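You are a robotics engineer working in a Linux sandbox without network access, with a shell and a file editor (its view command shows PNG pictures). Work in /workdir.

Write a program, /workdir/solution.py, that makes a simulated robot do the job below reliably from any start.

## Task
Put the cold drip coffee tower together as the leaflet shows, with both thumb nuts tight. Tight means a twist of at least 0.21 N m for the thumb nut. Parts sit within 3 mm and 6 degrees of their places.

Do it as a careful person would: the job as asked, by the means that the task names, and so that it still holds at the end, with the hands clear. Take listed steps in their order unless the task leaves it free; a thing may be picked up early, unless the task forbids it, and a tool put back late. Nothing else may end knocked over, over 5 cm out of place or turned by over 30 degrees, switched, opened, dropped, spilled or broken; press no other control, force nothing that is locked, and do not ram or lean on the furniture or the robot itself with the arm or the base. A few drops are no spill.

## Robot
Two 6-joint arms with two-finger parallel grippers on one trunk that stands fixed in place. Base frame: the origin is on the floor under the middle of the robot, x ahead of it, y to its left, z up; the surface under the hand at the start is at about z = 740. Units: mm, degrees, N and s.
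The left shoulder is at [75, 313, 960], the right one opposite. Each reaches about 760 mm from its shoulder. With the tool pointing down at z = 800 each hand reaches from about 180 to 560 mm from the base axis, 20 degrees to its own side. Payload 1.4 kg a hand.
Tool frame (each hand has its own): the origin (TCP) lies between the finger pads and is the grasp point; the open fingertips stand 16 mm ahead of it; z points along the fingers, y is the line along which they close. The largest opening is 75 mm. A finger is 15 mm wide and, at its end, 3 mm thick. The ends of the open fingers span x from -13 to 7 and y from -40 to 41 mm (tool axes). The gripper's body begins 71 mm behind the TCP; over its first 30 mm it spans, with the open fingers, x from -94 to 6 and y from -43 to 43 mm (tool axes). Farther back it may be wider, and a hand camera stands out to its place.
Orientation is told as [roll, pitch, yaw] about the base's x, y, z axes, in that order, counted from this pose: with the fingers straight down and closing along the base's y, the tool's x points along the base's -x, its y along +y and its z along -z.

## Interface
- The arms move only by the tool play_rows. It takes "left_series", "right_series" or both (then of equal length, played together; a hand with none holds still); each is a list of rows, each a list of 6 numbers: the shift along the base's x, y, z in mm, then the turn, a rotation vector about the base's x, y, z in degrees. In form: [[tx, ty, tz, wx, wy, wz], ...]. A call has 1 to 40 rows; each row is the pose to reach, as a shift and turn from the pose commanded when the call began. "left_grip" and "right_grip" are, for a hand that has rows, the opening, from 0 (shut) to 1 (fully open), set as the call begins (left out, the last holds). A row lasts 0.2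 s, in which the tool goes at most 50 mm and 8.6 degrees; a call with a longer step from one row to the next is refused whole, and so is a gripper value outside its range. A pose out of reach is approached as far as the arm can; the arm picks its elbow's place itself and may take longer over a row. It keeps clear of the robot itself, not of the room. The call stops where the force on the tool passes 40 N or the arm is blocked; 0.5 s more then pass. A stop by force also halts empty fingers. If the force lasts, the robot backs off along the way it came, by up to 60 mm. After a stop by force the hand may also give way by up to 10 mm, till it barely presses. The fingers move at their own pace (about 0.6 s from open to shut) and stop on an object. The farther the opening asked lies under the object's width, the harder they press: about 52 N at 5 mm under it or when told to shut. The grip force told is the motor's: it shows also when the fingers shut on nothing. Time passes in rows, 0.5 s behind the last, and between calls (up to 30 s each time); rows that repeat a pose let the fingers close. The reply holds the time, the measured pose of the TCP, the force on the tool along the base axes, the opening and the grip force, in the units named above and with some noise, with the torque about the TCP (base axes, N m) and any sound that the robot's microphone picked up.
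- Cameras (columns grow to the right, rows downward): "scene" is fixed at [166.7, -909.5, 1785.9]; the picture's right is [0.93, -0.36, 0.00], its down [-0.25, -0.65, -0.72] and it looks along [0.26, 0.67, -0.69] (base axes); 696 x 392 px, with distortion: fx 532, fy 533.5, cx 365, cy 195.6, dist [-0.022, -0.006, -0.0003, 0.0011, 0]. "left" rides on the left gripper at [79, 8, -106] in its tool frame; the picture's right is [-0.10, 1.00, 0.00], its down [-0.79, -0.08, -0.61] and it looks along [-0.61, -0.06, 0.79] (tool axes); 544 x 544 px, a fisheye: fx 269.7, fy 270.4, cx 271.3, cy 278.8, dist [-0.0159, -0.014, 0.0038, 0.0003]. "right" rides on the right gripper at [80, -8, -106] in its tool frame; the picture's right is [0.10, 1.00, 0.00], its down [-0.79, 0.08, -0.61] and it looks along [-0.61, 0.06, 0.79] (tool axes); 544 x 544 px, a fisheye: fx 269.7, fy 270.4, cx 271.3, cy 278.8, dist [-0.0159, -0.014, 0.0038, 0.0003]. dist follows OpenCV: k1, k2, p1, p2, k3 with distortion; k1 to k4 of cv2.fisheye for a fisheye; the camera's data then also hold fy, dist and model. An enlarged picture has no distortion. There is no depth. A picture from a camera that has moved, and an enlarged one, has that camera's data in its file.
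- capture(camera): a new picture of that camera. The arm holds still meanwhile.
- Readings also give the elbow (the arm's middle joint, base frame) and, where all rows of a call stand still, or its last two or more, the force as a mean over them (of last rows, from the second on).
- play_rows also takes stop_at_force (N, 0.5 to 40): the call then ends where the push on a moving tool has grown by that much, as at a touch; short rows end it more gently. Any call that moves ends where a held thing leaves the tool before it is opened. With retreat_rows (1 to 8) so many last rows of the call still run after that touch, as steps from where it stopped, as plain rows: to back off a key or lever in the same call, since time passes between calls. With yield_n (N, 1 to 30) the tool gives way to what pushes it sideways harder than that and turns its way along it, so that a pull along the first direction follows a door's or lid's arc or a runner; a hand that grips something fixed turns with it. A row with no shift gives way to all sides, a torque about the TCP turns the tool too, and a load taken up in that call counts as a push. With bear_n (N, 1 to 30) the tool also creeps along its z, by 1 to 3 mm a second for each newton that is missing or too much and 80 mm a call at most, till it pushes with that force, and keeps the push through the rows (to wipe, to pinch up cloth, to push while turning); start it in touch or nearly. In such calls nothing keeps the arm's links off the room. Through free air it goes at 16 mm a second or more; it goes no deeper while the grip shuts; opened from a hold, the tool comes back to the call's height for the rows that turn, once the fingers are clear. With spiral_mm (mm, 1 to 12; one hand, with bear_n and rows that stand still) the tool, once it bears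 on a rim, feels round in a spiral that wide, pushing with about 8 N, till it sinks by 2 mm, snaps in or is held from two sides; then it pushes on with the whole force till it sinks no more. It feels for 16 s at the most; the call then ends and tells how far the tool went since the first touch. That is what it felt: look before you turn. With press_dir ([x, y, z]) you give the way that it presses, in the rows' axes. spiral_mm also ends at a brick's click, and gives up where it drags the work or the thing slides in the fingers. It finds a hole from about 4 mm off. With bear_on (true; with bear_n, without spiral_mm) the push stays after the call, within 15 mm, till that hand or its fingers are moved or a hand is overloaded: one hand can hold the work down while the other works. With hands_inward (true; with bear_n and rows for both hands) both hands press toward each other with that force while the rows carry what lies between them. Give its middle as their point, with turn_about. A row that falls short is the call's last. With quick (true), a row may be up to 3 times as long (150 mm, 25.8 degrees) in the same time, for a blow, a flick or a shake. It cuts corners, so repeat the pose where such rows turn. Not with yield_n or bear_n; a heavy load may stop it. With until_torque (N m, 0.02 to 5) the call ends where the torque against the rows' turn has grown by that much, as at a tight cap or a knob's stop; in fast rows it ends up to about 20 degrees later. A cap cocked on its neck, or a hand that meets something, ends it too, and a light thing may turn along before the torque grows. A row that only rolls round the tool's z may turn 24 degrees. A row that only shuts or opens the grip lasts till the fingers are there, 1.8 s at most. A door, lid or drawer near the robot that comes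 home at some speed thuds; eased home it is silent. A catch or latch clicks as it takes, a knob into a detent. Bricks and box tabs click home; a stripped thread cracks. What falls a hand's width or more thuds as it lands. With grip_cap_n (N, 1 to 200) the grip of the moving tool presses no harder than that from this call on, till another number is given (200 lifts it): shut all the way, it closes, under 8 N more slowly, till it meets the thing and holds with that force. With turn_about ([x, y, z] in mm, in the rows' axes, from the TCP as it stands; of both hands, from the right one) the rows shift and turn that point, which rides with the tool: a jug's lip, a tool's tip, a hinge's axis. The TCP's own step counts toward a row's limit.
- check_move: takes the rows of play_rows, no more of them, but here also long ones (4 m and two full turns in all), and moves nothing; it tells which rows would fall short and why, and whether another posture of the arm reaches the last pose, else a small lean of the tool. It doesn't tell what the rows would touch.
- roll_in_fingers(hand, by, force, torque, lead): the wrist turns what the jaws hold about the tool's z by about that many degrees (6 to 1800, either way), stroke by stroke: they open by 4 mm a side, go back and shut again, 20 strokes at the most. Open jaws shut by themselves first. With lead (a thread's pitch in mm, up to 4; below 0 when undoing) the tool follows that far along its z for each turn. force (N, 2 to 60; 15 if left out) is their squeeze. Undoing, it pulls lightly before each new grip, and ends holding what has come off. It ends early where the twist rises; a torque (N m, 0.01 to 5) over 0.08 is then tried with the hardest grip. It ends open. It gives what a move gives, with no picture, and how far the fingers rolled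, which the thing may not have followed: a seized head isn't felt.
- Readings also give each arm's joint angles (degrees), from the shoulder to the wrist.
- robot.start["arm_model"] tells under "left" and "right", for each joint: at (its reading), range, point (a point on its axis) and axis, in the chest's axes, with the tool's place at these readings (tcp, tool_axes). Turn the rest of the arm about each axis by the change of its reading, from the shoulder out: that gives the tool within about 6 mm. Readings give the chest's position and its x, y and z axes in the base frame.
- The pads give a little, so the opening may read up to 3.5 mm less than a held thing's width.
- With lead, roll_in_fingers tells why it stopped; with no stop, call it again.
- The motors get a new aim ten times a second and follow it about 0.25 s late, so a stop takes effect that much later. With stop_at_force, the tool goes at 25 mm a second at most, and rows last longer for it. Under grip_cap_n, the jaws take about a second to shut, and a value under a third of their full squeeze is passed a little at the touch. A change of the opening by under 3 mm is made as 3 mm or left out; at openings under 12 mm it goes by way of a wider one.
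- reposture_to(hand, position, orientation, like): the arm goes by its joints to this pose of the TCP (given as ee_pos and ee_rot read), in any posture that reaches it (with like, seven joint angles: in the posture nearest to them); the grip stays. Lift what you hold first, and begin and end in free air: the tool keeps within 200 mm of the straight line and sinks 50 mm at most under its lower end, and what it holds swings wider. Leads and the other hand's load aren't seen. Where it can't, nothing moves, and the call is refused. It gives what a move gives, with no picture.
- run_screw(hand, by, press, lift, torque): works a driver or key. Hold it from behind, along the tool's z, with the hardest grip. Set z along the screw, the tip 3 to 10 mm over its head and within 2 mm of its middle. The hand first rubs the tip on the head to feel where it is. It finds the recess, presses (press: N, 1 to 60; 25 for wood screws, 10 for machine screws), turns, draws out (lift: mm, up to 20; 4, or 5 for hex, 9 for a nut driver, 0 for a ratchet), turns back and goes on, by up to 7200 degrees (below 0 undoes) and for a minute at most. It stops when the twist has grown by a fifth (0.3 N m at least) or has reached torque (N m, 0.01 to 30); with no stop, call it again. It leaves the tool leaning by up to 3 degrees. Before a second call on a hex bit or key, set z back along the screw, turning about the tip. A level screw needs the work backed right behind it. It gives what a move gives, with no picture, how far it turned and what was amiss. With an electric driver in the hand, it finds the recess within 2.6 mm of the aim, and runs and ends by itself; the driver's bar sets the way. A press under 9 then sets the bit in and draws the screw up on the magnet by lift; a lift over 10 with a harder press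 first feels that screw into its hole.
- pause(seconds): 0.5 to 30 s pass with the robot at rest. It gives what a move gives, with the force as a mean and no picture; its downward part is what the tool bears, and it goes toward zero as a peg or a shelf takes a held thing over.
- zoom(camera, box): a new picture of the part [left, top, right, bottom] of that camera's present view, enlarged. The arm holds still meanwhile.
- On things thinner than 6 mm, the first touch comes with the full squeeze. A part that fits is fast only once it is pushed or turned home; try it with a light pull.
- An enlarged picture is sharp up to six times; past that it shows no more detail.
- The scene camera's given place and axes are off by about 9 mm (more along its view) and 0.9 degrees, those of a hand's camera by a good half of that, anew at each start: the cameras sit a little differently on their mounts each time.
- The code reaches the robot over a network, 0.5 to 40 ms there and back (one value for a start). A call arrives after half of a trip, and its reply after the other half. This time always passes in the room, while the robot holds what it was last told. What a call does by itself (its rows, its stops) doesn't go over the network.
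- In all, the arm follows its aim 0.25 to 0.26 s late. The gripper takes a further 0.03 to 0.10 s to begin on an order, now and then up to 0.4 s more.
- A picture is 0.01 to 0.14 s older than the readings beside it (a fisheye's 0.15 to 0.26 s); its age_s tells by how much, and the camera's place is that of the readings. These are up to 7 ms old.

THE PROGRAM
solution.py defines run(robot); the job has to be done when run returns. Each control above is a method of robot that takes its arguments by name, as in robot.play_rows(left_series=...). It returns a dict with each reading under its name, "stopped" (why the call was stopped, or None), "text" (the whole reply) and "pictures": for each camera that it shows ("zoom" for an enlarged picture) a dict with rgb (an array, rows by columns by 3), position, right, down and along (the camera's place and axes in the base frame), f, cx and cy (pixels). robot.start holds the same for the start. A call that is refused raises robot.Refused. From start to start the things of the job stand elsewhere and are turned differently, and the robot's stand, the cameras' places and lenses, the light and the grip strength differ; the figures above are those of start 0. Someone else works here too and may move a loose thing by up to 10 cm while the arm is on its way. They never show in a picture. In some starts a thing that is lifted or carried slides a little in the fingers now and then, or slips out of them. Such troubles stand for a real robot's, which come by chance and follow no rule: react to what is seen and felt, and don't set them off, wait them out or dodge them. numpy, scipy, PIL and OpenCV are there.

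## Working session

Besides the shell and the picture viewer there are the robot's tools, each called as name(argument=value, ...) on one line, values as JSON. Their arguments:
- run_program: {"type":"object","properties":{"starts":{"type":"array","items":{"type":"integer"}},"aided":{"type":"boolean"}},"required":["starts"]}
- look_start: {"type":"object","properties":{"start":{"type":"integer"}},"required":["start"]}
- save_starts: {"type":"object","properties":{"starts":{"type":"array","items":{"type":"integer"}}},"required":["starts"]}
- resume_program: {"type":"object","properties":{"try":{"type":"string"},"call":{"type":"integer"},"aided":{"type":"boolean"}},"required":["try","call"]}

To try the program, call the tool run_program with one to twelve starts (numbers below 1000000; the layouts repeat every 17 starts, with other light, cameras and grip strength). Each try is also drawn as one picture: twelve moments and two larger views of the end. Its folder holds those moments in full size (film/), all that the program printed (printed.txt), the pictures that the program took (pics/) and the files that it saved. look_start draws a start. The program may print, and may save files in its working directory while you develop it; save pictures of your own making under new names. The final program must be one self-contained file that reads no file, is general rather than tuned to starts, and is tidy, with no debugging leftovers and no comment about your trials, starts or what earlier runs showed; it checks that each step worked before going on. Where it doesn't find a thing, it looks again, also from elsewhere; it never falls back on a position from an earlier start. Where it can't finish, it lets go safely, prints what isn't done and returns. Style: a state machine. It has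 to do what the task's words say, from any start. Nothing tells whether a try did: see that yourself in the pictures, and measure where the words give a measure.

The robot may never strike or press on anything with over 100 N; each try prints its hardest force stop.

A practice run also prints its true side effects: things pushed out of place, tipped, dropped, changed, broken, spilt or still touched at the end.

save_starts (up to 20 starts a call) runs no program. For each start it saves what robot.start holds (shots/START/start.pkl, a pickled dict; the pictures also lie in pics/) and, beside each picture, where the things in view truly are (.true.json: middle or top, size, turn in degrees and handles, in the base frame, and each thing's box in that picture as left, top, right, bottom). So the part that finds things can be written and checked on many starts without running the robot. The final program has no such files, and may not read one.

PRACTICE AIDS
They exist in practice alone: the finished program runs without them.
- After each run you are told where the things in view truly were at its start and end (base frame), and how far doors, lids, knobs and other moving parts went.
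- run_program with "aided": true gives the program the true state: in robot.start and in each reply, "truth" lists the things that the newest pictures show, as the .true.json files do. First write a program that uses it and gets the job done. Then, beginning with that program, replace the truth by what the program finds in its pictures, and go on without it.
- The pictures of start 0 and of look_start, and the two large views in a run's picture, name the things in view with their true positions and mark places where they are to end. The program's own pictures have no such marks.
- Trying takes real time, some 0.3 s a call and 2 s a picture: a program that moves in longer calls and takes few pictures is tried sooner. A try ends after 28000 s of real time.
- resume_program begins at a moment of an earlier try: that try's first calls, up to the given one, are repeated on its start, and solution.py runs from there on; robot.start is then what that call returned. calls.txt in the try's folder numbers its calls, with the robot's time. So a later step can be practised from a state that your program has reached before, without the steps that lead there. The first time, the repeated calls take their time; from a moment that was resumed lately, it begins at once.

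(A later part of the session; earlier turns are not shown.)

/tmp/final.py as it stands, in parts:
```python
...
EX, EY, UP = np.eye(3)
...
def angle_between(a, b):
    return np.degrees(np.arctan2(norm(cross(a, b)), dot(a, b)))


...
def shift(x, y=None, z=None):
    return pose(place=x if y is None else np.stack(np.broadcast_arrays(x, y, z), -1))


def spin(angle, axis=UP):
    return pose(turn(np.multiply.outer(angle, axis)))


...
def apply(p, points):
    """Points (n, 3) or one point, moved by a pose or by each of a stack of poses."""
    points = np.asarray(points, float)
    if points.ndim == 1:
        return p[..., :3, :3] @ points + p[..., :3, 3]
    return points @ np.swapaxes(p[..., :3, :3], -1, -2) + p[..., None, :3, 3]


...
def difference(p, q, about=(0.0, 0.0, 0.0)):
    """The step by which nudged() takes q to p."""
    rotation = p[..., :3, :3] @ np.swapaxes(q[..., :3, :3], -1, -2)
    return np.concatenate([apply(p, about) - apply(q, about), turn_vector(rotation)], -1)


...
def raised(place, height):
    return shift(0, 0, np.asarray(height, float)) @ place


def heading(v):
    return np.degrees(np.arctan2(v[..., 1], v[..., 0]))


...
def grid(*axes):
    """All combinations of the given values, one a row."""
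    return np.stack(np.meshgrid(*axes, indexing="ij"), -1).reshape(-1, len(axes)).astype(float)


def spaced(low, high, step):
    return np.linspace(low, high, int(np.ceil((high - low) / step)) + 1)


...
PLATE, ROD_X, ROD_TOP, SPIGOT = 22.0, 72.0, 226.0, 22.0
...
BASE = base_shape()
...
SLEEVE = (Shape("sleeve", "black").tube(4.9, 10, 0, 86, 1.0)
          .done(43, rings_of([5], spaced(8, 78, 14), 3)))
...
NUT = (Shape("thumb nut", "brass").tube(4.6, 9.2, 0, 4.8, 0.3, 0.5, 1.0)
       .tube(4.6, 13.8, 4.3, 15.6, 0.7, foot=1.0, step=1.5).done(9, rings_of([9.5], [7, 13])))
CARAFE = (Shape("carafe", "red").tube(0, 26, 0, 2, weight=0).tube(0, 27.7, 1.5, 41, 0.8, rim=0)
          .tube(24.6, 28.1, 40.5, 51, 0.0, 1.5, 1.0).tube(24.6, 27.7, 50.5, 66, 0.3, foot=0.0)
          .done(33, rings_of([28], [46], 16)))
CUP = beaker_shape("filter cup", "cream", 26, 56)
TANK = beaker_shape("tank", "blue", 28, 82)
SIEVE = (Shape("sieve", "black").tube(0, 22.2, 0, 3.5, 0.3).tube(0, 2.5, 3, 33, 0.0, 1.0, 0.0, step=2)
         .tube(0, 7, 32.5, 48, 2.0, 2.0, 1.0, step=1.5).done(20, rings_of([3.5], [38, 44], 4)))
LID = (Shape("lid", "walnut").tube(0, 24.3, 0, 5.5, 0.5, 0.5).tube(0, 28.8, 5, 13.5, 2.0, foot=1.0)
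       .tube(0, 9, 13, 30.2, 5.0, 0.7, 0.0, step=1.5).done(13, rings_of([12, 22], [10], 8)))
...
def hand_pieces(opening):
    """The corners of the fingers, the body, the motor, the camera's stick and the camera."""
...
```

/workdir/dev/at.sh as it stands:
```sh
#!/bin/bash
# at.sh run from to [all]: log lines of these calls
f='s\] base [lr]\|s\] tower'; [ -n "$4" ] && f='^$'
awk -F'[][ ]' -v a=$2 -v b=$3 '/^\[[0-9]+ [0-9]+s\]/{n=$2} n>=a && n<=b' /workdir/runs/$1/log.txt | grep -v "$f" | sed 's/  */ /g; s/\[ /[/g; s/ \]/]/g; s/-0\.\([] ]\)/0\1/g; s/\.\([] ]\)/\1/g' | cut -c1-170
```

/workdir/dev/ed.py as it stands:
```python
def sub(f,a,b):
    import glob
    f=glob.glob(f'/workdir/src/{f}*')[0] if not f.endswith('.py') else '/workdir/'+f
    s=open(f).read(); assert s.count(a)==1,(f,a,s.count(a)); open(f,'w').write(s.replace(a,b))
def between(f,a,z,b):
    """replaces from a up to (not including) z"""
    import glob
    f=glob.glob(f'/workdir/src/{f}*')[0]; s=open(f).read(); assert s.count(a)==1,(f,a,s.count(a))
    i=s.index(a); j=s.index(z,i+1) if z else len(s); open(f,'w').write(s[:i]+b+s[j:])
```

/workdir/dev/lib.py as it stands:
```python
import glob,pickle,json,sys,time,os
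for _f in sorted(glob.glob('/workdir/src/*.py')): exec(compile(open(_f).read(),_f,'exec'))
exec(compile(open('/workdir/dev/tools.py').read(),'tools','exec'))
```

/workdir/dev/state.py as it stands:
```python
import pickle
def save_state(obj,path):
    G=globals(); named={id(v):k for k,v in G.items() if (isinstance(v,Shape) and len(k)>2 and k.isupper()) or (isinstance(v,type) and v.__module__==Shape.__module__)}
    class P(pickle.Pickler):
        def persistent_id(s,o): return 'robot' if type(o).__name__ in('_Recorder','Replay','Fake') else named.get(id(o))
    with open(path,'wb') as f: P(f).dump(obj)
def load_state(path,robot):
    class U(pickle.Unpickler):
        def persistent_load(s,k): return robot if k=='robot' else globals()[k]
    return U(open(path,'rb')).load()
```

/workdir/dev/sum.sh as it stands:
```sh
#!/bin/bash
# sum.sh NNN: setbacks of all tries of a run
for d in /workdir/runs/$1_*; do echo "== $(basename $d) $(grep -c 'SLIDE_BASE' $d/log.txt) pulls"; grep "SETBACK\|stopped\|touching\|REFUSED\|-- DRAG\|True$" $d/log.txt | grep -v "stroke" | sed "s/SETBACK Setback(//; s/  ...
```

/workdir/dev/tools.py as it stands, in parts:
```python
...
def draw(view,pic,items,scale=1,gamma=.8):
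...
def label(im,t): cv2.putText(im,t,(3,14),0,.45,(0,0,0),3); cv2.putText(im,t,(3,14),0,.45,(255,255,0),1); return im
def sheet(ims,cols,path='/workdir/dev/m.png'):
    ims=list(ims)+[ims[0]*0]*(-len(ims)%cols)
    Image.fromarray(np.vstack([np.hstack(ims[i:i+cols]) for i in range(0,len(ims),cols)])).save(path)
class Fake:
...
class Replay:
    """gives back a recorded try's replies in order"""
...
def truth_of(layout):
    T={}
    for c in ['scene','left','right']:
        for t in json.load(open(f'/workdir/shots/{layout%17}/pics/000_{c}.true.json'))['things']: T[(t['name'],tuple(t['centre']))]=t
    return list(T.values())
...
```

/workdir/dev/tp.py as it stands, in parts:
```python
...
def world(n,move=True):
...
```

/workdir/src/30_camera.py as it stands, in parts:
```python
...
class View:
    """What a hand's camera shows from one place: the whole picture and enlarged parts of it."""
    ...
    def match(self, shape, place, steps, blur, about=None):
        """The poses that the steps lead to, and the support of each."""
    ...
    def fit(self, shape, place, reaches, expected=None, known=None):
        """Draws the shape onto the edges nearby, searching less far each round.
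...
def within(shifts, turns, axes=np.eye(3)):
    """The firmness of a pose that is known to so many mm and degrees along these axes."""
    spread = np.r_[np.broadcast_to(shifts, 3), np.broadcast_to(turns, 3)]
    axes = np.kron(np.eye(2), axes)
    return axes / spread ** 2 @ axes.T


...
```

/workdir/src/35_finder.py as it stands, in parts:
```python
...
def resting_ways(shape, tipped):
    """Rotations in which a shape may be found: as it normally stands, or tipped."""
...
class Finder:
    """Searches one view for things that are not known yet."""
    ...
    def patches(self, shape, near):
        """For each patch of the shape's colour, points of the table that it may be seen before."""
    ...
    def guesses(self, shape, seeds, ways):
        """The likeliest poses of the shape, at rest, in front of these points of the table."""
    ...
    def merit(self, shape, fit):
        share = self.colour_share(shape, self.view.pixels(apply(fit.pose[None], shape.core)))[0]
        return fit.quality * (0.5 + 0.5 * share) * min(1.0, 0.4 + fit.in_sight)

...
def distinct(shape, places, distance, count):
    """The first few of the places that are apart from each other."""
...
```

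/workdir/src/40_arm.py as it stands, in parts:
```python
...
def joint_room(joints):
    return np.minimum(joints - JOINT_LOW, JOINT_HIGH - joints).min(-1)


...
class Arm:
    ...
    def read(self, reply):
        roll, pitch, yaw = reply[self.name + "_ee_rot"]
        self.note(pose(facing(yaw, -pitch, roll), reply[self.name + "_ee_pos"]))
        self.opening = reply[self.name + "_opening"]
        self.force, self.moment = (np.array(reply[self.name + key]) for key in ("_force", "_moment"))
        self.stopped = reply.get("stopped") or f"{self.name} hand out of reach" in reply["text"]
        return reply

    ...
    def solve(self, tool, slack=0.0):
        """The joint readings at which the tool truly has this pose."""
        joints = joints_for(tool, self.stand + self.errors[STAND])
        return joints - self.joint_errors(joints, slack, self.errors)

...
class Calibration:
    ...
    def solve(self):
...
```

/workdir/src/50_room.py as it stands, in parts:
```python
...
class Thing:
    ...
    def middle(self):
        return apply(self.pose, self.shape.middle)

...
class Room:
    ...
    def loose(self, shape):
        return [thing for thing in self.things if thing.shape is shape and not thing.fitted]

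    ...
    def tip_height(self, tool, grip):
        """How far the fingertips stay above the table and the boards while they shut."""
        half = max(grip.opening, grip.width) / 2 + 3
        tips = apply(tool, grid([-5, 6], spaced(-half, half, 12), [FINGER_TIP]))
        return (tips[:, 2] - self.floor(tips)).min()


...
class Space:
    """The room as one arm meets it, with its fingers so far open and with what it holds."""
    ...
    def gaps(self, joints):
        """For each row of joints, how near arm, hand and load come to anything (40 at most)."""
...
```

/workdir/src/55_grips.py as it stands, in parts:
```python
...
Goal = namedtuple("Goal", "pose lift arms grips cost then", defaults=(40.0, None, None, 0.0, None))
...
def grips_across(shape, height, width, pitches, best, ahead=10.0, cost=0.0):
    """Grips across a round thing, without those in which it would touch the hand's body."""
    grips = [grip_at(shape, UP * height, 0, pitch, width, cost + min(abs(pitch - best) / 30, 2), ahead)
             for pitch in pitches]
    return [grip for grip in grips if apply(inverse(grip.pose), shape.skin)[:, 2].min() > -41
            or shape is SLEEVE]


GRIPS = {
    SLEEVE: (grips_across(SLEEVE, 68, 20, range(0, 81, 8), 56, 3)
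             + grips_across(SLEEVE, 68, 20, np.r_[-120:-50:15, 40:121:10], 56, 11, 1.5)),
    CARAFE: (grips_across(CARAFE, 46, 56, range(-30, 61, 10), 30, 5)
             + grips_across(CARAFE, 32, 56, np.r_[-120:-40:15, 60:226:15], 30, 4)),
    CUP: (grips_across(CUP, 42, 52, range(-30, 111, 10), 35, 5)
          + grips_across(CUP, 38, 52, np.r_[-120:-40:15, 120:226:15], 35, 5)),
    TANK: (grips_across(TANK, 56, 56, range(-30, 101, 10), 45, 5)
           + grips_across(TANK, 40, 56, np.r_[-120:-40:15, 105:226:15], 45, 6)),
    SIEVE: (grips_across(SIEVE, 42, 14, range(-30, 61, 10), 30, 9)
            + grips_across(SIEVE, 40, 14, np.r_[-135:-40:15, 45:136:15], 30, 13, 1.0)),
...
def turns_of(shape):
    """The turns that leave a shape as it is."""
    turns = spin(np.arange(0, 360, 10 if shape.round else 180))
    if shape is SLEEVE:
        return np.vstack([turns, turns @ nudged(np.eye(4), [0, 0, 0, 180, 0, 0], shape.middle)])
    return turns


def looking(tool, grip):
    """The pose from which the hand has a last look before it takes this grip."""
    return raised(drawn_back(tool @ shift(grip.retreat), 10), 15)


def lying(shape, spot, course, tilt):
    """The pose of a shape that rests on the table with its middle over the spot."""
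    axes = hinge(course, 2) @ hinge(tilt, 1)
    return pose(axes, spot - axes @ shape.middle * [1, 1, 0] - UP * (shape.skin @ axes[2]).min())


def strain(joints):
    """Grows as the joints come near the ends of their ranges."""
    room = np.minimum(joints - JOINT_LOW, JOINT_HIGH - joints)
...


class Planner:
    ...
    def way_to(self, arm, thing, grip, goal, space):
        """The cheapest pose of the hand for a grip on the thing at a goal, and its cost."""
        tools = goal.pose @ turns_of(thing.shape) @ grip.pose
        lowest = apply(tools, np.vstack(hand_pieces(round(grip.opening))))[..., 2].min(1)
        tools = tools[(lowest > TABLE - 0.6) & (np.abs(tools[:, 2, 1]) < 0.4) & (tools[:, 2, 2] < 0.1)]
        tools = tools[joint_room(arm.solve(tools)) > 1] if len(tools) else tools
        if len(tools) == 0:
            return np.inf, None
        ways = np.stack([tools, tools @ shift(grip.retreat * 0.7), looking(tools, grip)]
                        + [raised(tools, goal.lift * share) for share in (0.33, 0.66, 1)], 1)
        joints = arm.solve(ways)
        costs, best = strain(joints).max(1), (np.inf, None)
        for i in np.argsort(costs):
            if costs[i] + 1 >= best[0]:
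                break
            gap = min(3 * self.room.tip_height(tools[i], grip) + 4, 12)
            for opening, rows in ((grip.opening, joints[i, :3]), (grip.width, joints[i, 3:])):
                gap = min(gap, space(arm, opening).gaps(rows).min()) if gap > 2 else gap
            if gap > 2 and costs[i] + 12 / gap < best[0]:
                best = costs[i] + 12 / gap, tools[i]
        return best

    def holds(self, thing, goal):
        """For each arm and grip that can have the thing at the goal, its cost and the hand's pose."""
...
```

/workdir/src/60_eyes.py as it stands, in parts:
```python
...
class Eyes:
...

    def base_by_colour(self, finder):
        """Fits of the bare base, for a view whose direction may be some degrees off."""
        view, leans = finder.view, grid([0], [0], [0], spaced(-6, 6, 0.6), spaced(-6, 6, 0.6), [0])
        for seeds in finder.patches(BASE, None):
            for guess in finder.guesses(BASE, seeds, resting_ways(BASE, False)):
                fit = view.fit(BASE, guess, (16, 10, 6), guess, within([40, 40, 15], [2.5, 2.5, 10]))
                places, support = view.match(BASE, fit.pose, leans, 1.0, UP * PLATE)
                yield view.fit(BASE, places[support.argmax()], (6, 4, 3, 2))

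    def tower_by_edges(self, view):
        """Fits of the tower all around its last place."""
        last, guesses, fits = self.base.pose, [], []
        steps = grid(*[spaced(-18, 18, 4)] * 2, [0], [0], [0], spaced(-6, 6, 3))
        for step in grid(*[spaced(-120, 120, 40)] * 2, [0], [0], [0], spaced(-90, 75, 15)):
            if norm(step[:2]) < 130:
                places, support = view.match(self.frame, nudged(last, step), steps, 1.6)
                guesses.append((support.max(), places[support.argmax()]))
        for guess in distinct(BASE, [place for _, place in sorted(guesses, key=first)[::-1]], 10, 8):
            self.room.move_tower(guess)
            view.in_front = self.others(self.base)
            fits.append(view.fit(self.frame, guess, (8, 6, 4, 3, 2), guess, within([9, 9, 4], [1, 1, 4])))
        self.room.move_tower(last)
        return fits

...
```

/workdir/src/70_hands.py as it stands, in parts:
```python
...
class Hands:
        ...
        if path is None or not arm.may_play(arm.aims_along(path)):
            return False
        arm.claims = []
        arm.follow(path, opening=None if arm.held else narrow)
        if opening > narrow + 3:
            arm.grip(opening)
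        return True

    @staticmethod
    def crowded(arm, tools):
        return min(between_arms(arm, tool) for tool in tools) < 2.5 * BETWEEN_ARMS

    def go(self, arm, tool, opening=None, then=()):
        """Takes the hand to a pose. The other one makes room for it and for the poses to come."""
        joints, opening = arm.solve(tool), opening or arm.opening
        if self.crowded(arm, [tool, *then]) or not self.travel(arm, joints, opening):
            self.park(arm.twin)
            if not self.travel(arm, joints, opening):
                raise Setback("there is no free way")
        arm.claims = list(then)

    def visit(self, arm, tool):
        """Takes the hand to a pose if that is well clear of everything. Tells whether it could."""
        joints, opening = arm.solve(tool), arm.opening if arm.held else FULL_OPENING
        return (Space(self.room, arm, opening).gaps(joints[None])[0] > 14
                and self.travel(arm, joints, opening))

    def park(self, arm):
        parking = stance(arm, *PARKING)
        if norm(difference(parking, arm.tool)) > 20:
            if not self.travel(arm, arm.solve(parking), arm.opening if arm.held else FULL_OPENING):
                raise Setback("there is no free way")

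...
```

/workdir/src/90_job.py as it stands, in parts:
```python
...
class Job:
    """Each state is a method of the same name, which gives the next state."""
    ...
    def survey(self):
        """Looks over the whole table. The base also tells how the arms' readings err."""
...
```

```bash
cd /workdir && export OMP_NUM_THREADS=1 OPENBLAS_NUM_THREADS=1; cat > dev/t1.py <<'E'
exec(open('dev/lib.py').read())
job=load_state('runs/037_start2/state_541.pkl',Fake({})); room=job.room
for t in room.things: print(t.shape.name,t.lost,t.fitted,None if t.pose is None else (t.middle.round(),round(t.tilt)))
print([ (b[:3,3].round(),heading(b[:3,0]).round()) for b in room.boards])
th=room.loose(CUP)[0]; arm=job.arms[1]; print(arm.errors)
for grip in GRIPS[CUP]:
    tools = th.pose @ turns_of(th.shape) @ grip.pose
    lowest = apply(tools, np.vstack(hand_pieces(round(grip.opening))))[..., 2].min(1)
    for tool,lo in zip(tools,lowest):
        if abs(tool[2,1])<.1 and tool[2,2]<.1 and tool[0,2]>0.3:
            ways=np.array([tool,tool@shift(grip.retreat*.7),looking(tool,grip),raised(tool,40)])
            j=arm.solve(ways)
            print(grip.name,'pitch',angle_between(tool[:3,2],-UP).round(),'low',lo.round(),'room',joint_room(j),j[0],Space(room,arm,grip.opening,[th],alone=True).gaps(j),room.tip_height(tool,grip).round())
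E
python3 dev/t1.py
```

```text
base False False (array([317.,  -9., 800.]), 0)
carafe False True (array([317.,  -9., 795.]), 0)
tank False False (array([ 701., -120.,  793.]), 1)
shelf False False (array([658., 315., 756.]), 0)
shelf False True (array([317.,  -9., 854.]), 0)
sleeve False False (array([449., 266., 793.]), 0)
sleeve False True (array([313.,  63., 805.]), 0)
sleeve False False (array([443., 335., 793.]), 0)
sleeve False True (array([320., -81., 805.]), 0)
lid False False (array([ 578., -216.,  765.]), 1)
thumb nut False False (array([509., 407., 751.]), 2)
thumb nut False False (array([ 451., -145.,  758.]), 2)
sieve False False (array([ 438., -320.,  767.]), 15)
filter cup True False (array([ 753., -225.,  768.]), 70)
peg False False (array([449., 266., 759.]), 0)
peg False False (array([ 476., -265.,  758.]), 0)
peg False False (array([443., 335., 759.]), 0)
peg False False (array([ 476., -195.,  758.]), 0)
[(array([ 576., -196.,  740.]), np.float64(90.0)), (array([548., 275., 742.]), np.float64(95.0))]
[ 0.89 -0.13  0.69 -3.93  0.52 -2.66 -0.08  0.08  0.04  0.05 -0.05  0.03  0.84  0.38  0.59 -8.4   1.36  4.7   0.43  1.72 -2.28 -0.29 -0.22  0.08]
(90, 5, 52) pitch 20.0 low 757.0 room [-10.72 -10.72 -10.72 -10.72] [ 5.9  84.91 13.03 65.65  4.04  7.05] [ 7.09 13.02 27.42 15.15] 17.0
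(100, 5, 52) pitch 30.0 low 757.0 room [-10.74 -10.74 -10.74 -10.74] [ 6.13 85.58 13.01 54.86  4.84  6.39] [24.92 26.77 40.   32.42] 17.0
(110, 5, 52) pitch 40.0 low 757.0 room [-10.76 -10.76 -10.75 -10.76] [ 6.35 87.08 13.   43.23  5.55  5.57] [ 8.44 19.29 32.61 24.07] 17.0
(np.int64(-120), 5, 52) pitch 50.0 low 721.0 room [-61.18 -60.87 -60.63 -61.18] [   6.89   77.29   55.09    0.96    6.37 -175.18] [-26.51  -3.37  17.46  12.11] 17.0
(np.int64(-105), 5, 52) pitch 35.0 low 747.0 room [-59.55 -59.26 -59.04 -59.55] [   6.78   91.45   13.     43.97    5.52 -173.55] [-0.87 13.35 23.99 15.98] 16.0
(np.int64(-90), 5, 52) pitch 20.0 low 756.0 room [-58.33 -58.11 -57.93 -58.33] [   6.56   87.34   13.03   63.27    4.26 -172.33] [ 7.94 19.33 36.22 22.97] 16.0
(np.int64(120), 5, 52) pitch 50.0 low 756.0 room [-10.77   8.65  23.98 -10.77] [ 6.58 89.67 12.98 30.5   6.14  4.62] [-5.73  3.06 22.36 19.  ] 16.0
(np.int64(135), 5, 52) pitch 65.0 low 725.0 room [24.64 43.95 53.   26.4 ] [ 6.8  78.03 48.39 -8.38  6.61  2.92] [-22.7   -7.5   -2.86   6.88] 18.0
(np.int64(150), 5, 52) pitch 80.0 low 691.0 room [32.79 38.64 34.6  39.52] [  6.89  79.21  61.27 -37.49   6.53   1.07] [-56.88 -49.64 -29.76 -16.87] 20.0
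(np.int64(165), 5, 52) pitch 95.0 low 660.0 room [23.59 15.6   9.65 27.98] [  6.83  88.41  58.64 -59.09   5.81  -0.7 ] [-87.93 -91.29 -78.55 -47.92] 23.0
(np.int64(195), 5, 52) pitch 95.0 low 664.0 room [-65.34 -65.3  -65.27 -65.34] [  6.29 119.4   13.01 -44.52   5.28 179.34] [-82.12 -87.36 -74.62 -43.98] 24.0
(np.int64(210), 5, 52) pitch 80.0 low 681.0 room [-67.02 -67.12 -67.2  -67.02] [  6.63  93.23  54.09 -44.26   6.27 181.02] [-66.77 -59.5  -39.6  -39.39] 21.0
(np.int64(225), 5, 52) pitch 65.0 low 699.0 room [-63.07 -62.83 -62.64 -63.07] [   6.84   81.7    62.01  -25.5     6.65 -177.07] [-48.96 -32.3   -5.89 -21.89] 19.0
```

```bash
cd /workdir && export OMP_NUM_THREADS=1 OPENBLAS_NUM_THREADS=1; python3 - <<'E'
exec(open('/workdir/dev/ed.py').read())
sub('55','''          + grips_across(CUP, 38, 52, np.r_[-120:-40:15, 120:226:15], 35, 5)),''',
'''          + grips_across(CUP, 38, 52, np.r_[-120:-40:15, 120:226:15], 35, 5)
          + grips_across(CUP, 7, 37, range(100, 131, 5), 35, 9, 2.0)),''')
sub('55','''           + grips_across(TANK, 40, 56, np.r_[-120:-40:15, 105:226:15], 45, 6)),''',
'''           + grips_across(TANK, 40, 56, np.r_[-120:-40:15, 105:226:15], 45, 6)
           + grips_across(TANK, 7, 37, range(120, 146, 5), 45, 9, 6.0)),''')
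sub('55','''(np.abs(tools[:, 2, 1]) < 0.4)''','''(np.abs(tools[:, 2, 1]) < 0.75)''')
sub('55','''        costs, best = strain(joints).max(1), (np.inf, None)''','''        costs, best = strain(joints).max(1) + 30 * tools[:, 2, 1] ** 4, (np.inf, None)''')
E
cat > dev/t2.py <<'E'
exec(open('dev/tp.py').read().split("if __name__")[0])
job=world(1); room=job.room; arm=job.arms[1]
for t in room.things[1:]: t.lost=True
for SS,tilt in ((CUP,70),(TANK,90),(CARAFE,90),(CUP,0),(TANK,0),(CARAFE,0),(LID,0),(SIEVE,0),(NUT,0),(NUT,90),(SLEEVE,90),(SIEVE,109),(LID,145)):
    th=room.loose(SS)[0]; out=[]
    for course in range(0,181,22 if tilt else 200):
        best=0
        for d in range(780,440,-10):
            room.boards=[shift(60+d-170,-300,740)@spin(90)]
            th.pose=lying(SS,np.array([60+d,-300,740.]),course,tilt)
            if job.planner.holds(th,Goal(th.pose,arms=[arm])): best=d; break
        out.append(best)
    print(SS.name,tilt,out,flush=True)
E
time python3 dev/t2.py
```

```text
filter cup 70 [710, 720, 690, 680, 650, 650, 690, 710, 710]
tank 90 [750, 740, 730, 660, 680, 630, 640, 630, 610]
carafe 90 [670, 690, 680, 650, 560, 640, 670, 680, 670]
filter cup 0 [720]
tank 0 [720]
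carafe 0 [720]
lid 0 [690]
sieve 0 [730]
thumb nut 0 [650]
thumb nut 90 [670, 680, 660, 620, 610, 620, 650, 680, 680]
sleeve 90 [640, 580, 570, 610, 570, 600, 570, 580, 640]
sieve 109 [580, 590, 590, 580, 560, 600, 640, 690, 710]
lid 145 [690, 680, 650, 600, 670, 700, 690, 670, 650]
real	0m3.285s
user	0m3.241s
sys	0m0.032s
```

```bash
cd /workdir && for d in runs/036_* runs/037_*; do echo "== $d"; grep -A3 "take shelf" $d/log.txt | grep "take shelf\|gripped" | sed 's/  */ /g; s/\[ /[/g; s/ \]/]/g' | awk '/take shelf/{printf "%s %s %s pitch %s | ", $1,$2,$5,$7; next} {print}' | cut -c1-130; done; bash dev/sum.sh 037
```

```text
== runs/036_start1
[419 339s] left pitch 22.0 | [423 349s] gripped 27.0 [0. -0.2 2.2 -0.1 -0. 0.1] [0.4 0.7 1.1 0.1 -0.2 0.]
[761 613s] left pitch 49.0 | [791 643s] left pitch 34.0 | [821 672s] left pitch 22.0 | [824 683s] gripped 25.2 [0.5 0.7 1.2 0.2 0.
== runs/036_start3
[495 380s] left pitch 22.0 | [522 395s] left pitch 12.0 | [525 404s] gripped 25.9 [0.2 0.3 -0.5 -0.2 -0. -0.1] [-0.5 -0.3 0. -0.1 
[941 698s] left pitch 32.0 | [945 708s] gripped 26.0 [-0.2 -0.4 1.4 -0. -0.3 -0.] [1. -0.2 0.7 -0.1 -0.4 0.3]
== runs/036_start6
[432 328s] left pitch 22.0 | [436 339s] gripped 25.5 [0.2 0.8 1. 0. -0.2 -0.1] [-0.6 0.4 -0.5 0.1 -0. -0.3]
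[814 599s] left pitch 42.0 | [819 610s] gripped 23.5 [0.6 -0.5 1.7 0. -0.2 0.1] [0.6 0.3 1.6 -0.1 -0.2 0.1]
== runs/036_start7
== runs/037_start0
[434 383s] left pitch 22.0 | [437 393s] gripped 25.0 [0.6 0. 0.2 0. -0.2 -0.]
[806 648s] left pitch 46.0 | [809 657s] gripped 22.9 [-0.3 -0.2 -0.4 0. 0. -0.3]
[838 677s] left pitch 46.0 | [871 707s] left pitch 32.0 | [874 717s] gripped 25.2 [1.4 0.3 0.4 -0. -0.4 0.2]
== runs/037_start10
[634 535s] left pitch 32.0 | [637 544s] gripped 25.7 [0.2 0. -0.2 0.1 0.1 -0.2]
[1049 830s] left pitch 42.0 | [1054 841s] gripped 32.0 [6.7 -0. 8.2 0.3 -1.9 0.2]
== runs/037_start13
[422 350s] left pitch 22.0 | [425 359s] gripped 25.7 [0.3 0.7 -0.3 -0. -0.1 0.3]
[803 617s] left pitch 22.0 | [809 629s] gripped 27.1 [0.7 -0.7 0.4 0. 0.2 -0.1]
== runs/037_start2
[100 61s] left pitch 22.0 | [105 72s] gripped 26.2 [0.7 -0.1 0.8 -0. -0.2 0.2]
[445 366s] left pitch 22.0 | [448 377s] gripped 25.9 [0.5 0.1 0.1 0.1 0. 0.3]
== runs/037_start4
[453 362s] left pitch 22.0 | [457 373s] gripped 25.5 [-0.9 1.3 -0.9 0.1 0.2 -0.3]
[827 625s] left pitch 32.0 | [830 635s] gripped 25.5 [-0.2 0.9 0.3 -0.3 -0.1 0.2]
== runs/037_start5
[465 387s] left pitch 22.0 | [468 397s] gripped 27.6 [1.1 1.1 -0.3 -0. -0.2 -0.1]
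[891 712s] left pitch 38.0 | [897 726s] gripped 23.9 [-1.5 -0.3 0.2 0. 0.3 -0.]
== runs/037_start8
[651 520s] left pitch 22.0 | [682 537s] left pitch 22.0 | [686 547s] gripped 25.8 [0.8 0.3 -0.7 0.2 -0. -0.2]
[1269 986s] left pitch 38.0 | [1297 1001s] left pitch 32.0 | [1301 1011s] gripped 24.5 [0.2 0.1 0.3 0. -0. -0.1]
== 037_start0 2 pulls
[341 307s] 'the fingers have missed the sleeve') 
[811 660s] 'the fingers have missed the shelf') 
[834 672s] -- DRAG
[1111 1093s] stopped play_rows stopped in row 17 (left hand): the torque grew by the amount asked; the commanded pose is now the m
[1367 1500s] stopped play_rows stopped in row 18 (right hand): the torque grew by the amount asked; the commanded pose is now the 
== 037_start10 6 pulls
[95 29s] move thumb nut 16.71 [376.1 -45.2 749.4] 2.4 to [478. 207. 740.] 0.0 True
[197 182s] stopped play_rows stopped in row 22 (left hand): the held thing left the tool; the commanded pose is now the measured o
[197 182s] 'the left hand was stopped') 
[958 753s] 'the sleeve is not seated') 
[1093 881s] 'the shelf has turned too far in the fingers') 
== 037_start13 3 pulls
[1099 1037s] stopped play_rows stopped in row 11 (left hand): the torque grew by the amount asked; the commanded pose is now the m
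[1346 1446s] stopped play_rows stopped in row 36 (right hand): the torque grew by the amount asked; the commanded pose is now the 
[1404 1488s] move tank 27.03 [620.4 -76.8 768.5] 90.87 to [488.5 -57. 768.] 90.0 True
[1419 1507s] stopped play_rows stopped in row 6 (right hand): the held thing left the tool; the commanded pose is now the measured
[1419 1507s] 'the tank has slipped out of the fingers') 
== 037_start2 2 pulls
[96 27s] move shelf 16.06 [535. 173.3 755.] 0.31 to [343. 522. 740.] 0.0 True
[519 445s] 'no grip on the filter cup is free') 
[541 457s] 'no grip on the filter cup is free') 
== 037_start4 2 pulls
[96 30s] move thumb nut 15.82 [365. -30.1 750.2] 0.24 to [400. -399. 740.] 0.0 True
[286 235s] 'the sleeve has moved') 
[520 427s] touching [3.2 3. 10.4 -0. -1.2 0.1] [1. -0.2 2.3 0.1 -0.1 -0.1]
[956 744s] 'the thumb nut has not caught the thread') 
[1127 1077s] stopped play_rows stopped in row 15 (right hand): the torque grew by the amount asked; the commanded pose is now the 
[1386 1471s] stopped play_rows stopped in row 14 (left hand): the torque grew by the amount asked; the commanded pose is now the m
== 037_start5 2 pulls
[96 27s] move thumb nut 16.4 [379.9 135.3 762.2] 1.87 to [292. 309. 740.] 0.0 True
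[330 289s] 'the fingers have missed the sleeve') 
[525 453s] move filter cup 30.99 [649. -450. 767.9] 69.49 to [460. -51.1 756.9] 70.0 True
[980 777s] touching [-3.7 7. -8.9 0.1 1.2 0.3] [-0.7 1.4 -1.6 0.3 0.1 0.2]
[1171 1125s] stopped play_rows stopped in row 17 (right hand): the torque grew by the amount asked; the commanded pose is now the 
[1409 1512s] stopped play_rows stopped in row 13 (left hand): the torque grew by the amount asked; the commanded pose is now the m
== 037_start8 3 pulls
[119 72s] move sleeve 20.3 [411. 112.6 789.3] 1.42 to [270.5 -328.2 750.] 90.0 True
[140 108s] move thumb nut 15.82 [430.8 10.7 756.7] 1.02 to [340. 270. 740.] 0.0 True
[276 266s] 'the carafe is not where it was') 
[391 343s] touching [-0.5 7.9 -9.4 0.9 1.1 1.8] [-0.9 2.1 -3.2 0.2 0.5 0.6]
[395 348s] 'the fingers have missed the sleeve') 
[651 520s] 'the shelf is not where it was') 
[783 618s] move filter cup 28.8 [734.9 -140.7 774.7] 143.81 to [277. -431. 756.9] 70.0 True
[787 634s] 'the filter cup is not where it was') 
[809 641s] 'no grip on the filter cup is free') 
[831 656s] move filter cup 32.47 [720.2 -161.6 782.2] 138.51 to [277. -431. 756.9] 70.0 True
[835 674s] 'the filter cup is not where it was') 
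[857 683s] move filter cup 35.97 [715.1 -102.1 784.9] 143.93 to [277. -431. 756.9] 70.0 True
[861 700s] 'the filter cup is not where it was') 
[954 729s] move filter cup 25.68 [339.1 -331.4 767.8] 69.98 to [292. -206.9 756.9] 70.0 True
[1269 986s] 'the shelf is not where it was') 
[1576 1426s] stopped play_rows stopped in row 16 (right hand): the torque grew by the amount asked; the commanded pose is now the 
[1844 1827s] stopped play_rows stopped in row 15 (left hand): the torque grew by the amount asked; the commanded pose is now the m
[1901 1865s] move tank 27.59 [694.4 -369.1 775.9] 65.06 to [253. -259.5 768.] 90.0 True
[2076 2024s] 'the lid is not seated') 
```

```bash
cd /workdir && export OMP_NUM_THREADS=1 OPENBLAS_NUM_THREADS=1; bash dev/at.sh 037_start8 0 100 all; for s in 0 2 4 5 10 13; do echo == $s; bash dev/at.sh 037_start$s 0 97 all | grep "base" | cut -c1-110; done; cat dev/see.py | head -40; sed -n 22,80p dev/tools.py
```

```text
[0 0s] -- SURVEY
[9 6s] fingers left 0.89 [-5.3 2.6 4.7 0 0.7 0.1]
[9 6s] search base left 0.47
[12 6s] base left 0.41 0.83 [484.3 -135.5 91.4] [0.1 -0.1 0.1 0 0 0]
[48 15s] search base left 0.58
[51 15s] base left 0.63 0.95 [461.1 -174.5 84.7] [1.7 0 -2.1 -0.5 0.1 0.1]
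[56 19s] fingers right 0.88 [1.5 2.7 0 0.3 0.3 0.1]
[56 19s] search base right 0.72
[59 19s] base right 0.73 1.0 [481.2 -165.3 86.9] [0 0 0 0 0 0]
[93 28s] search base right 0.68
[96 28s] base right 0.68 0.85 [489.7 -161.5 89.1] [1 1 -0.3 -0.3 0.2 0.2]
[96 28s] found carafe 0.45 [504.1 -341.8 781.7] 0.34 -25.65
[96 28s] found tank 0.6 [694.4 -369.1 775.9] 65.06 -14.08
[96 28s] found shelf 0.76 [532.9 149 748.8] 0.96 85.2
[96 28s] found shelf 0.75 [632 53.6 747.7] 1.08 45.83
[96 28s] found sleeve 0.76 [415 -409.9 792.7] 0.17 118.21
[96 28s] found sleeve 0.74 [416.2 -479.2 792.3] 0.43 120.73
[96 28s] found sleeve 0.61 [419.4 178.2 784.3] 0.31 75.35
[96 28s] found sleeve 0.52 [411 112.6 789.3] 1.42 86.11
[96 28s] found lid 0.56 [505.9 -523.7 764.2] 17.94 -90.39
[96 28s] found thumb nut 0.7 [573.4 -326.8 757.7] 1.8 159.43
[96 28s] found thumb nut 0.6 [430.8 10.7 756.7] 1.02 -8.12
[96 28s] found sieve 0.75 [497.2 -436.2 771.8] 0.87 -0.7
[96 28s] -- CHOOSE
[96 28s] -- SEARCH
== 0
[9 7s] search base left 0.7
[12 7s] base left 0.7 0.78 [460.3 -2.4 158.5] [0 0 0 0 0 0]
[48 17s] search base left 0.63
[51 17s] base left 0.65 1.0 [450.9 -9.2 155.8] [0.4 -0.4 -0.3 0.1 0.1 -0.1]
[56 21s] search base right 0.71
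[59 21s] base right 0.71 0.89 [446.7 -10.2 155.3] [0 0 0 0 0 0]
[94 30s] search base right 0.72
[97 30s] base right 0.76 0.89 [446.8 -10.2 155.4] [0.2 0 -0.1 0 0 0.1]
== 2
[9 5s] search base left 0.74
[12 5s] base left 0.7 0.78 [467.7 -2.2 2.9] [0 0 0 0 0 0]
[47 14s] search base left 0.65
[50 14s] base left 0.72 1.0 [464.6 -7.1 2.3] [0.5 -0.3 -0.1 0.1 0.2 -0.1]
[55 18s] search base right 0.67
[58 18s] base right 0.71 0.89 [476.8 -0.1 3.3] [0.2 0 0 0 0.1 0]
[93 27s] search base right 0.7
[96 27s] base right 0.72 1.0 [478.7 2.3 3.5] [-0.2 0.4 0 -0.1 0 0]
== 4
[9 6s] search base left 0.78
[12 6s] base left 0.82 0.91 [504.2 104.2 163.9] [0 -0.1 0 0 0 0]
[48 16s] search base left 0.71
[51 16s] base left 0.74 1.0 [500.9 107.1 165.3] [0.2 -0.1 -0.1 0.1 0.1 -0.1]
[56 20s] search base right 0.66
[59 20s] base right 0.75 0.66 [498.5 116.4 165.7] [-0.1 0.2 0 0 0 0]
[93 30s] search base right 0.73
[96 30s] base right 0.78 0.85 [493.9 110.5 164.8] [0 0.1 -0.1 -0.1 0 -0.1]
== 5
[9 5s] search base left 0.73
[12 5s] base left 0.68 0.77 [465 -68.8 98.6] [0 0 0 0 0 0]
[48 14s] search base left 0.6
[51 14s] base left 0.61 0.94 [455.9 -63.4 98.7] [0.4 -2 1.5 0.9 0.4 0.3]
[56 18s] search base right 0.72
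[59 18s] base right 0.67 0.76 [458.6 -66.8 98.6] [0.1 -0.1 0 0 0 0]
[93 27s] search base right 0.66
[96 27s] base right 0.7 1.0 [459.3 -66 98.9] [0.2 0.8 -0.2 -0.2 0 0.1]
== 10
[9 6s] search base left 0.67
[12 6s] base left 0.68 0.84 [486 -246.8 14.3] [0 0 0 0 0 0]
[48 15s] search base left 0.69
[50 15s] base left 0.73 0.64 [465.8 -249.8 11.7] [0.1 0.2 -0.2 -0.1 0 -0.1]
[55 20s] search base right 0.69
[58 20s] base right 0.74 1.0 [475.3 -248.2 12.3] [0.1 -0.1 0 0 0 0]
[92 29s] search base right 0.8
[95 29s] base right 0.78 0.83 [478.4 -245.6 12.6] [0.1 0.3 -0.2 -0.1 0 0]
== 13
[9 7s] search base left 0.74
[12 7s] base left 0.74 0.9 [463 -59.8 83.7] [0 0 0 0 0 0]
[47 15s] search base left 0.71
[50 15s] base left 0.74 0.91 [457.1 -62.6 83.1] [0.6 -0.6 -0.5 0.1 0.1 -0.1]
[55 18s] search base right 0.62
[58 18s] base right 0.6 0.88 [472.2 -54.4 84.5] [0.2 0 0 0 0 0]
[93 27s] search base right 0.72
[96 27s] base right 0.72 1.0 [468.3 -55.8 84] [-0.2 -0.8 -1 0.3 -0.2 0.1]
# see.py x.py run from to [size]: replays and shows the refits
exec(open('dev/lib.py').read()); exec(open(sys.argv[1]).read())
ONLY=os.environ.get('ONLY'); lo,hi,size=(list(map(int,sys.argv[3:]))+[330])[:3]; rp=replay_from(sys.argv[2],lo); ims=[]; _r=Eyes.refit
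def refit(self,view,thing,*a,**k):
    f=_r(self,view,thing,*a,**k); views=[view]
    if lo<=(rp.i+rp.first)<=hi:
        S=self.frame if thing is self.base else thing.shape
        if not ONLY or ONLY in S.name: ims.extend(label(crop(view,S,f.pose,size),f'{(rp.i+rp.first)} {S.name} {f.quality:.2f} {view.arm.name}') for view in views)
    if (rp.i+rp.first)>hi: raise EOFError
    return f
Eyes.refit=refit
try: run(rp)
except Exception as e: print(repr(e))
sheet(ims,1320//size)
class Fake:
    class Refused(Exception): pass
    def __init__(s,start): s.start=start
def reading(hand,M,opening=75):
    e=Rotation.from_matrix(M[:3,:3]@np.diag([-1.,1,-1])).as_euler('xyz',degrees=True)
    return {hand+'_ee_pos':M[:3,3],hand+'_ee_rot':e,hand+'_opening':opening,hand+'_force':[0,0,0]}
class Replay:
    """gives back a recorded try's replies in order"""
    class Refused(Exception): pass
    def __init__(s,run):
        s.dir=f'/workdir/runs/{run}'; st,s.calls=pickle.load(open(s.dir+'/calls.pkl','rb')); s.i=0
        s.files={}
        for f in sorted(os.listdir(s.dir+'/pics'),key=lambda f:(int(f.split('_')[0]),f)):
            if f.endswith('.png'): s.files.setdefault(int(f.split('_')[0]),[]).append(f)
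        s.files=dict(zip([0]*bool(st.get('pictures'))+[i+1 for i,c in enumerate(s.calls) if not isinstance(c[2],str) and c[2].get('pictures')],s.files.values()))
        s.start=s.load(st,0)
    def load(s,r,n):
        if r.get('pictures'):
            r=dict(r); r['pictures']={k:{**p,'rgb':np.array(Image.open(s.dir+'/pics/'+[f for f in s.files[n] if n or k in f][0]).convert('RGB'))} for k,p in r['pictures'].items()}
        return r
    def __getattr__(s,name):
        def call(**kw):
            if s.i>=len(s.calls): raise EOFError
            n,k,r=s.calls[s.i]; s.i+=1
            assert n==name,(s.i,n,name)
            if isinstance(r,str): raise s.Refused(r)
            return s.load(r,s.i)
        return call
def log(*a): pass
NAMES={'dripper base':BASE,'dripper shelf':SHELF,'pillar sleeve':SLEEVE,'thumb nut':NUT,'small carafe':CARAFE,'filter cup':CUP,'dripper tank':TANK,'coffee sieve':SIEVE,'knobbed lid':LID}
def truth_of(layout):
    T={}
    for c in ['scene','left','right']:
        for t in json.load(open(f'/workdir/shots/{layout%17}/pics/000_{c}.true.json'))['things']: T[(t['name'],tuple(t['centre']))]=t
    return list(T.values())
def true_pose(t):
    if 'board' in t['name']: return BOARD,shift(*t['centre'][:2],740)@spin(t['yaw'])
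    S=NAMES[t['name']]; return S,shift(t['centre'])@spin(t['yaw'])@shift(0,0,-S.height/2)
def start_view(s,hand):
    st=pickle.load(open(f'/workdir/shots/{s}/start.pkl','rb')); rb=Fake(st); rb.capture=lambda camera:st
    def zoom(**k): raise rb.Refused()
    rb.zoom=zoom
    return View(Arm(rb,hand))
exec(open('/workdir/dev/state.py').read())
def checkpoint(o): pass

def replay_from(run_,call):
    """Replay of a run from its last checkpoint at or before the call; sets RESUME"""
    global RESUME
    d='/workdir/runs/'+run_; rp=Replay(run_); rp.first=0; RESUME=None
    if os.path.exists(d+'/from.txt'): RESUME=open(d+'/from.txt').read(); rp.first=int(RESUME.split('_')[-1][:-4])
    ns=[n for n in (int(f[6:-4]) for f in os.listdir(d) if f.startswith('state_')) if n<=call]
    if ns: RESUME=f'{d}/state_{max(ns)}.pkl'; rp.i=max(ns)-rp.first
    return rp
```

```bash
cd /workdir && export OMP_NUM_THREADS=1 OPENBLAS_NUM_THREADS=1; cat > dev/t3.py <<'E'
exec(open('dev/lib.py').read())
def log(*a): print(*a)
rp=Replay('037_start8'); ims=[]
_l=Eyes.learn_from_base
def l(self,view,fit):
    im=draw(view,view.whole,[(BASE,fit.pose)],1); ims.append(label(np.ascontiguousarray(im),f'{rp.i} {fit.quality:.2f}'))
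    print(difference(fit.pose,shift(489.7,-161.5,740)@spin(89)))
    _l(self,view,fit)
    if len(ims)==2: raise EOFError
Eyes.learn_from_base=l
try: Job(rp).survey()
except EOFError: pass
sheet(ims,2)
for t in truth_of(8): print(t['name'],t['centre'],t.get('yaw'))
E
python3 dev/t3.py
```

```text
fingers left 0.8867892682999321 [-5.29  2.63  4.67 -0.03  0.72  0.13]
search base left 0.46661264858147955
[-25.53  30.65   9.82   0.05   1.8    2.42]
base left 0.41321530266524814 0.8251473917819274 [ 484.27 -135.49   91.44] [ 0.09 -0.1   0.07  0.04  0.04  0.  ]
search base left 0.5750465380222377
[ 13.6   12.73 -28.46   1.12   1.48   3.14]
base left 0.6293766077196733 0.9495505411851037 [ 461.08 -174.53   84.71] [ 1.7   0.01 -2.06 -0.53  0.14  0.1 ]
dripper base [486.0, -161.0, 853.0] -89.0
pillar sleeve [403.0, 178.0, 791.0] -94.0
pillar sleeve [424.0, -481.0, 791.0] -87.0
dripper shelf [623.0, 57.0, 754.0] -101.0
pillar sleeve [399.0, 108.0, 791.0] -94.0
pillar sleeve [420.0, -412.0, 791.0] -87.0
dripper shelf [521.0, 149.0, 754.0] 82.0
small carafe [507.0, -342.0, 781.0] -87.0
filter cup [341.0, -326.0, 766.0] -151.0
coffee sieve [504.0, -436.0, 772.0] 23.0
dripper tank [695.0, -363.0, 773.0] 102.0
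knobbed lid [516.0, -525.0, 762.0] 39.0
thumb nut [422.0, 8.0, 756.0] -87.0
thumb nut [576.0, -325.0, 756.0] 86.0
dripper cup board [520.0, -407.0, 753.0] -87.0
dripper frame board [498.0, 101.0, 753.0] -94.0
```

View /workdir/dev/m.png

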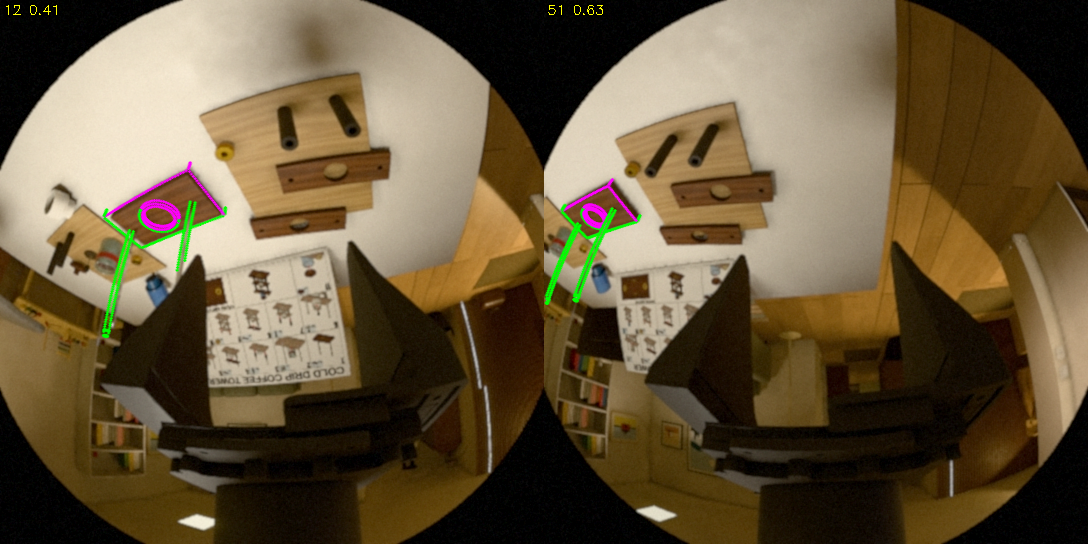

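```bash
cd /workdir && export OMP_NUM_THREADS=1 OPENBLAS_NUM_THREADS=1; python3 - <<'E'
exec(open('/workdir/dev/ed.py').read())
between('60','    def base_by_colour','    def tower_by_edges','''    @staticmethod
    def base_by_colour(finder):
        """Fits of the bare base, for a view whose direction may be some degrees off."""
        view, leans = finder.view, grid([0], [0], [0], *[spaced(-6, 6, 0.6)] * 2, spaced(-3, 3, 1))
        fits = [view.fit(BASE, guess, (16, 10, 6), guess, within([40, 40, 15], [2.5, 2.5, 10]))
                for seeds in finder.patches(BASE, None)
                for guess in finder.guesses(BASE, seeds, resting_ways(BASE, False))]
        for count in (len(fits), 2):
            ranked = sorted(fits, key=lambda fit: -finder.merit(BASE, fit))
            fits = []
            for place in distinct(BASE, [fit.pose for fit in ranked], 2, count):
                places, support = view.match(BASE, place, leans, 1.0, UP * PLATE)
                fits += [view.fit(BASE, start, (6, 4, 3, 2))
                         for start in distinct(BASE, places[np.argsort(-support)[:60]], 2.5, 3)]
        return fits

''')
E
cat > dev/t3.py <<'E'
exec(open('dev/lib.py').read())
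for r in sys.argv[1:]:
    rp=Replay(r); job=Job(rp); out=[]
    caps=[i for i,c in enumerate(rp.calls[:100]) if c[0]=='capture']
    for i in caps:
        for c in rp.calls[:i]:
            if c[0]=='play_rows':
                for a in job.arms: a.read(c[2])
        rp.i=i; arm=[a for a in job.arms if a.name==rp.calls[i][1]['camera']][0]
        view=View(arm); f=Finder(view,job.room.floor,[]); t=time.time()
        ms=[f.merit(BASE,x) for x in job.eyes.base_by_colour(f)]
        out.append(f'{i}:{max(ms,default=0):.2f}({time.time()-t:.0f}s)')
    print(r,*out,flush=True)
E
python3 dev/t3.py 037_start8 037_start5 037_start13 037_start10
```

```text
037_start8 6:0.63(2s) 14:0.25(1s) 26:0.62(1s) 38:0.56(1s) 53:0.72(2s) 61:0.65(1s) 72:0.59(2s) 84:0.68(2s) 98:0.65(2s)
037_start5 6:0.71(1s) 14:0.40(2s) 26:0.64(1s) 38:0.60(1s) 53:0.70(2s) 61:0.52(2s) 72:0.54(2s) 84:0.67(1s) 98:0.27(1s)
037_start13 6:0.72(1s) 14:0.57(1s) 26:0.63(1s) 37:0.68(2s) 52:0.75(2s) 60:0.60(2s) 71:0.70(2s) 83:0.74(2s) 98:0.29(1s)
037_start10 6:0.66(1s) 14:0.25(1s) 26:0.61(1s) 38:0.59(1s) 52:0.71(2s) 60:0.73(1s) 71:0.68(2s) 83:0.79(1s) 97:0.47(2s)
```

```bash
cd /workdir && export OMP_NUM_THREADS=1 OPENBLAS_NUM_THREADS=1; bash dev/at.sh 037_start10 110 330 | grep "pull\|expected\|SETB\|gripped" | cut -c1-120; bash dev/at.sh 037_start13 1404 1460 | cut -c1-140
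```

```text
[115 84s] pull left -1 2.38 [478.4 -245.6 12.6] [326.2 -178.3 -23.1]
[124 94s] gripped 7.8 [0.8 -1.8 0.5 -0.5 0.1 -0.7]
[125 101s] pulled [14.1 4.4 -2.9 0.4 0.2 3.9] [1.7 0.1 0.1]
[126 103s] pulled [12.3 4.9 -3 0.6 -0.5 5.7] [4.7 3.2 1.4] 7.8
[128 106s] expected [340.5 -173.4] -23.12
[151 127s] pull left 1 2.16 [347.9 -156.4 -5.1] [252.1 -147.2 -2.2]
[160 137s] gripped 7.8 [0.6 -1.3 1.2 -0.5 -0.2 -0.1]
[161 140s] pulled [29.3 10.1 5.9 -0.7 -1.6 5.9] [5.5 0.1 -0.5]
[162 142s] pulled [1.1 1.4 5.2 -0.8 -1.5 6.1] [6 -0.1 -0.5] 7.8
[164 145s] expected [254.7 -143.5] -2.22
[187 167s] pull left 1 3.25 [259.6 -151.1 4.3] [298.1 -0.5 68.9]
[196 177s] gripped 7.8 [0.3 1.6 -1.1 0.3 0.1 0]
[197 182s] SETBACK Setback('the left hand was stopped') 
[221 207s] pull left -1 3.28 [280 -47.8 60.3] [315.7 -78.5 96.7]
[229 219s] gripped 7.8 [0.1 -0.6 -0.5 0.1 0 -0.2]
[230 223s] pulled [-16.5 -4 -7.3 0.5 1.8 -2.7] [-4.3 2.5 2.2]
[231 225s] pulled [0.8 0.3 -7.2 0.5 1.6 -2.5] [-2.4 -2.2 -0.7] 7.0
[233 228s] expected [316.8 -78.2] 96.66
[256 249s] pull left 1 3.26 [313 -72.4 93.3] [320.1 -5.2 86.9]
[265 259s] gripped 7.8 [0.4 -0.8 -0.4 0 -0.1 0.3]
[266 263s] pulled [-10.7 -7.3 -0.9 -0.9 0.5 -2.7] [-2.2 -2.6 -0.5]
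[267 264s] pulled [-5.6 -0.5 -0.1 -1.4 1.4 -3.6] [-3 -1.6 0.9] 7.8
[269 267s] expected [312.3 -5.6] 86.93
[292 289s] pull left -1 3.27 [296.6 -6.2 73.5] [319.3 5.2 93.7]
[300 299s] gripped 7.8 [-0.5 1.1 -1.1 0.1 0.2 0.6]
[301 303s] pulled [-8.8 -7 -1.8 -0.3 0.3 -3.3] [-1.3 -2.6 -2.3]
[302 304s] pulled [-2 -3.1 -1.7 -0.2 0.4 -3.4] [-1.8 -2.2 -1.8] 7.8
[304 307s] expected [316.8 1.3] 93.71
[1404 1488s] -- CHOOSE
[1404 1488s] -- TAKE
[1404 1488s] move tank 27.03 [620.4 -76.8 768.5] 90.87 to [488.5 -57 768] 90.0 True
[1409 1494s] take tank right pitch 135.0 0.85 1.0 [-1.8 0.6 -4 8 13.7 0.7] [17.5 57.9 75.9 4.6 -20.1 -42.6]
[1415 1502s] arrived [0.9 -0.1 1.3 0.2 -0.3 0.2]
[1416 1503s] gripped 54.5 [-0.3 0.6 1.2 0.2 0.4 0.4]
[1417 1505s] -- SET_DOWN
[1419 1507s] stopped play_rows stopped in row 6 (right hand): the held thing left the tool; the commanded pose is now the measured one
[1419 1507s] SETBACK Setback('the tank has slipped out of the fingers') 
[1419 1507s] -- RECOVER
[1422 1512s] -- CHOOSE
[1422 1512s] -- SEARCH
[1443 1518s] found tank 0.73 [554.5 26.6 768] 89.94 69.96
[1443 1518s] -- CHOOSE
[1443 1518s] -- TAKE
[1443 1518s] move tank 6.62 [554.5 26.6 768] 89.94 to [325.7 -5.5 936] 0.0 False
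[1447 1525s] take tank left pitch 70.0 0.85 1.0 [0.8 -1.5 -2.6 1.6 4.5 -0.3] [-18.5 58.7 73.6 21.3 21.3 -87.8]
[1450 1530s] arrived [-1 -0.5 -0.3 0.1 0 0.2]
[1451 1531s] gripped 55.4 [0 -0.5 -0.9 -0.2 -0.1 0.2]
[1452 1533s] -- LINE_UP
```

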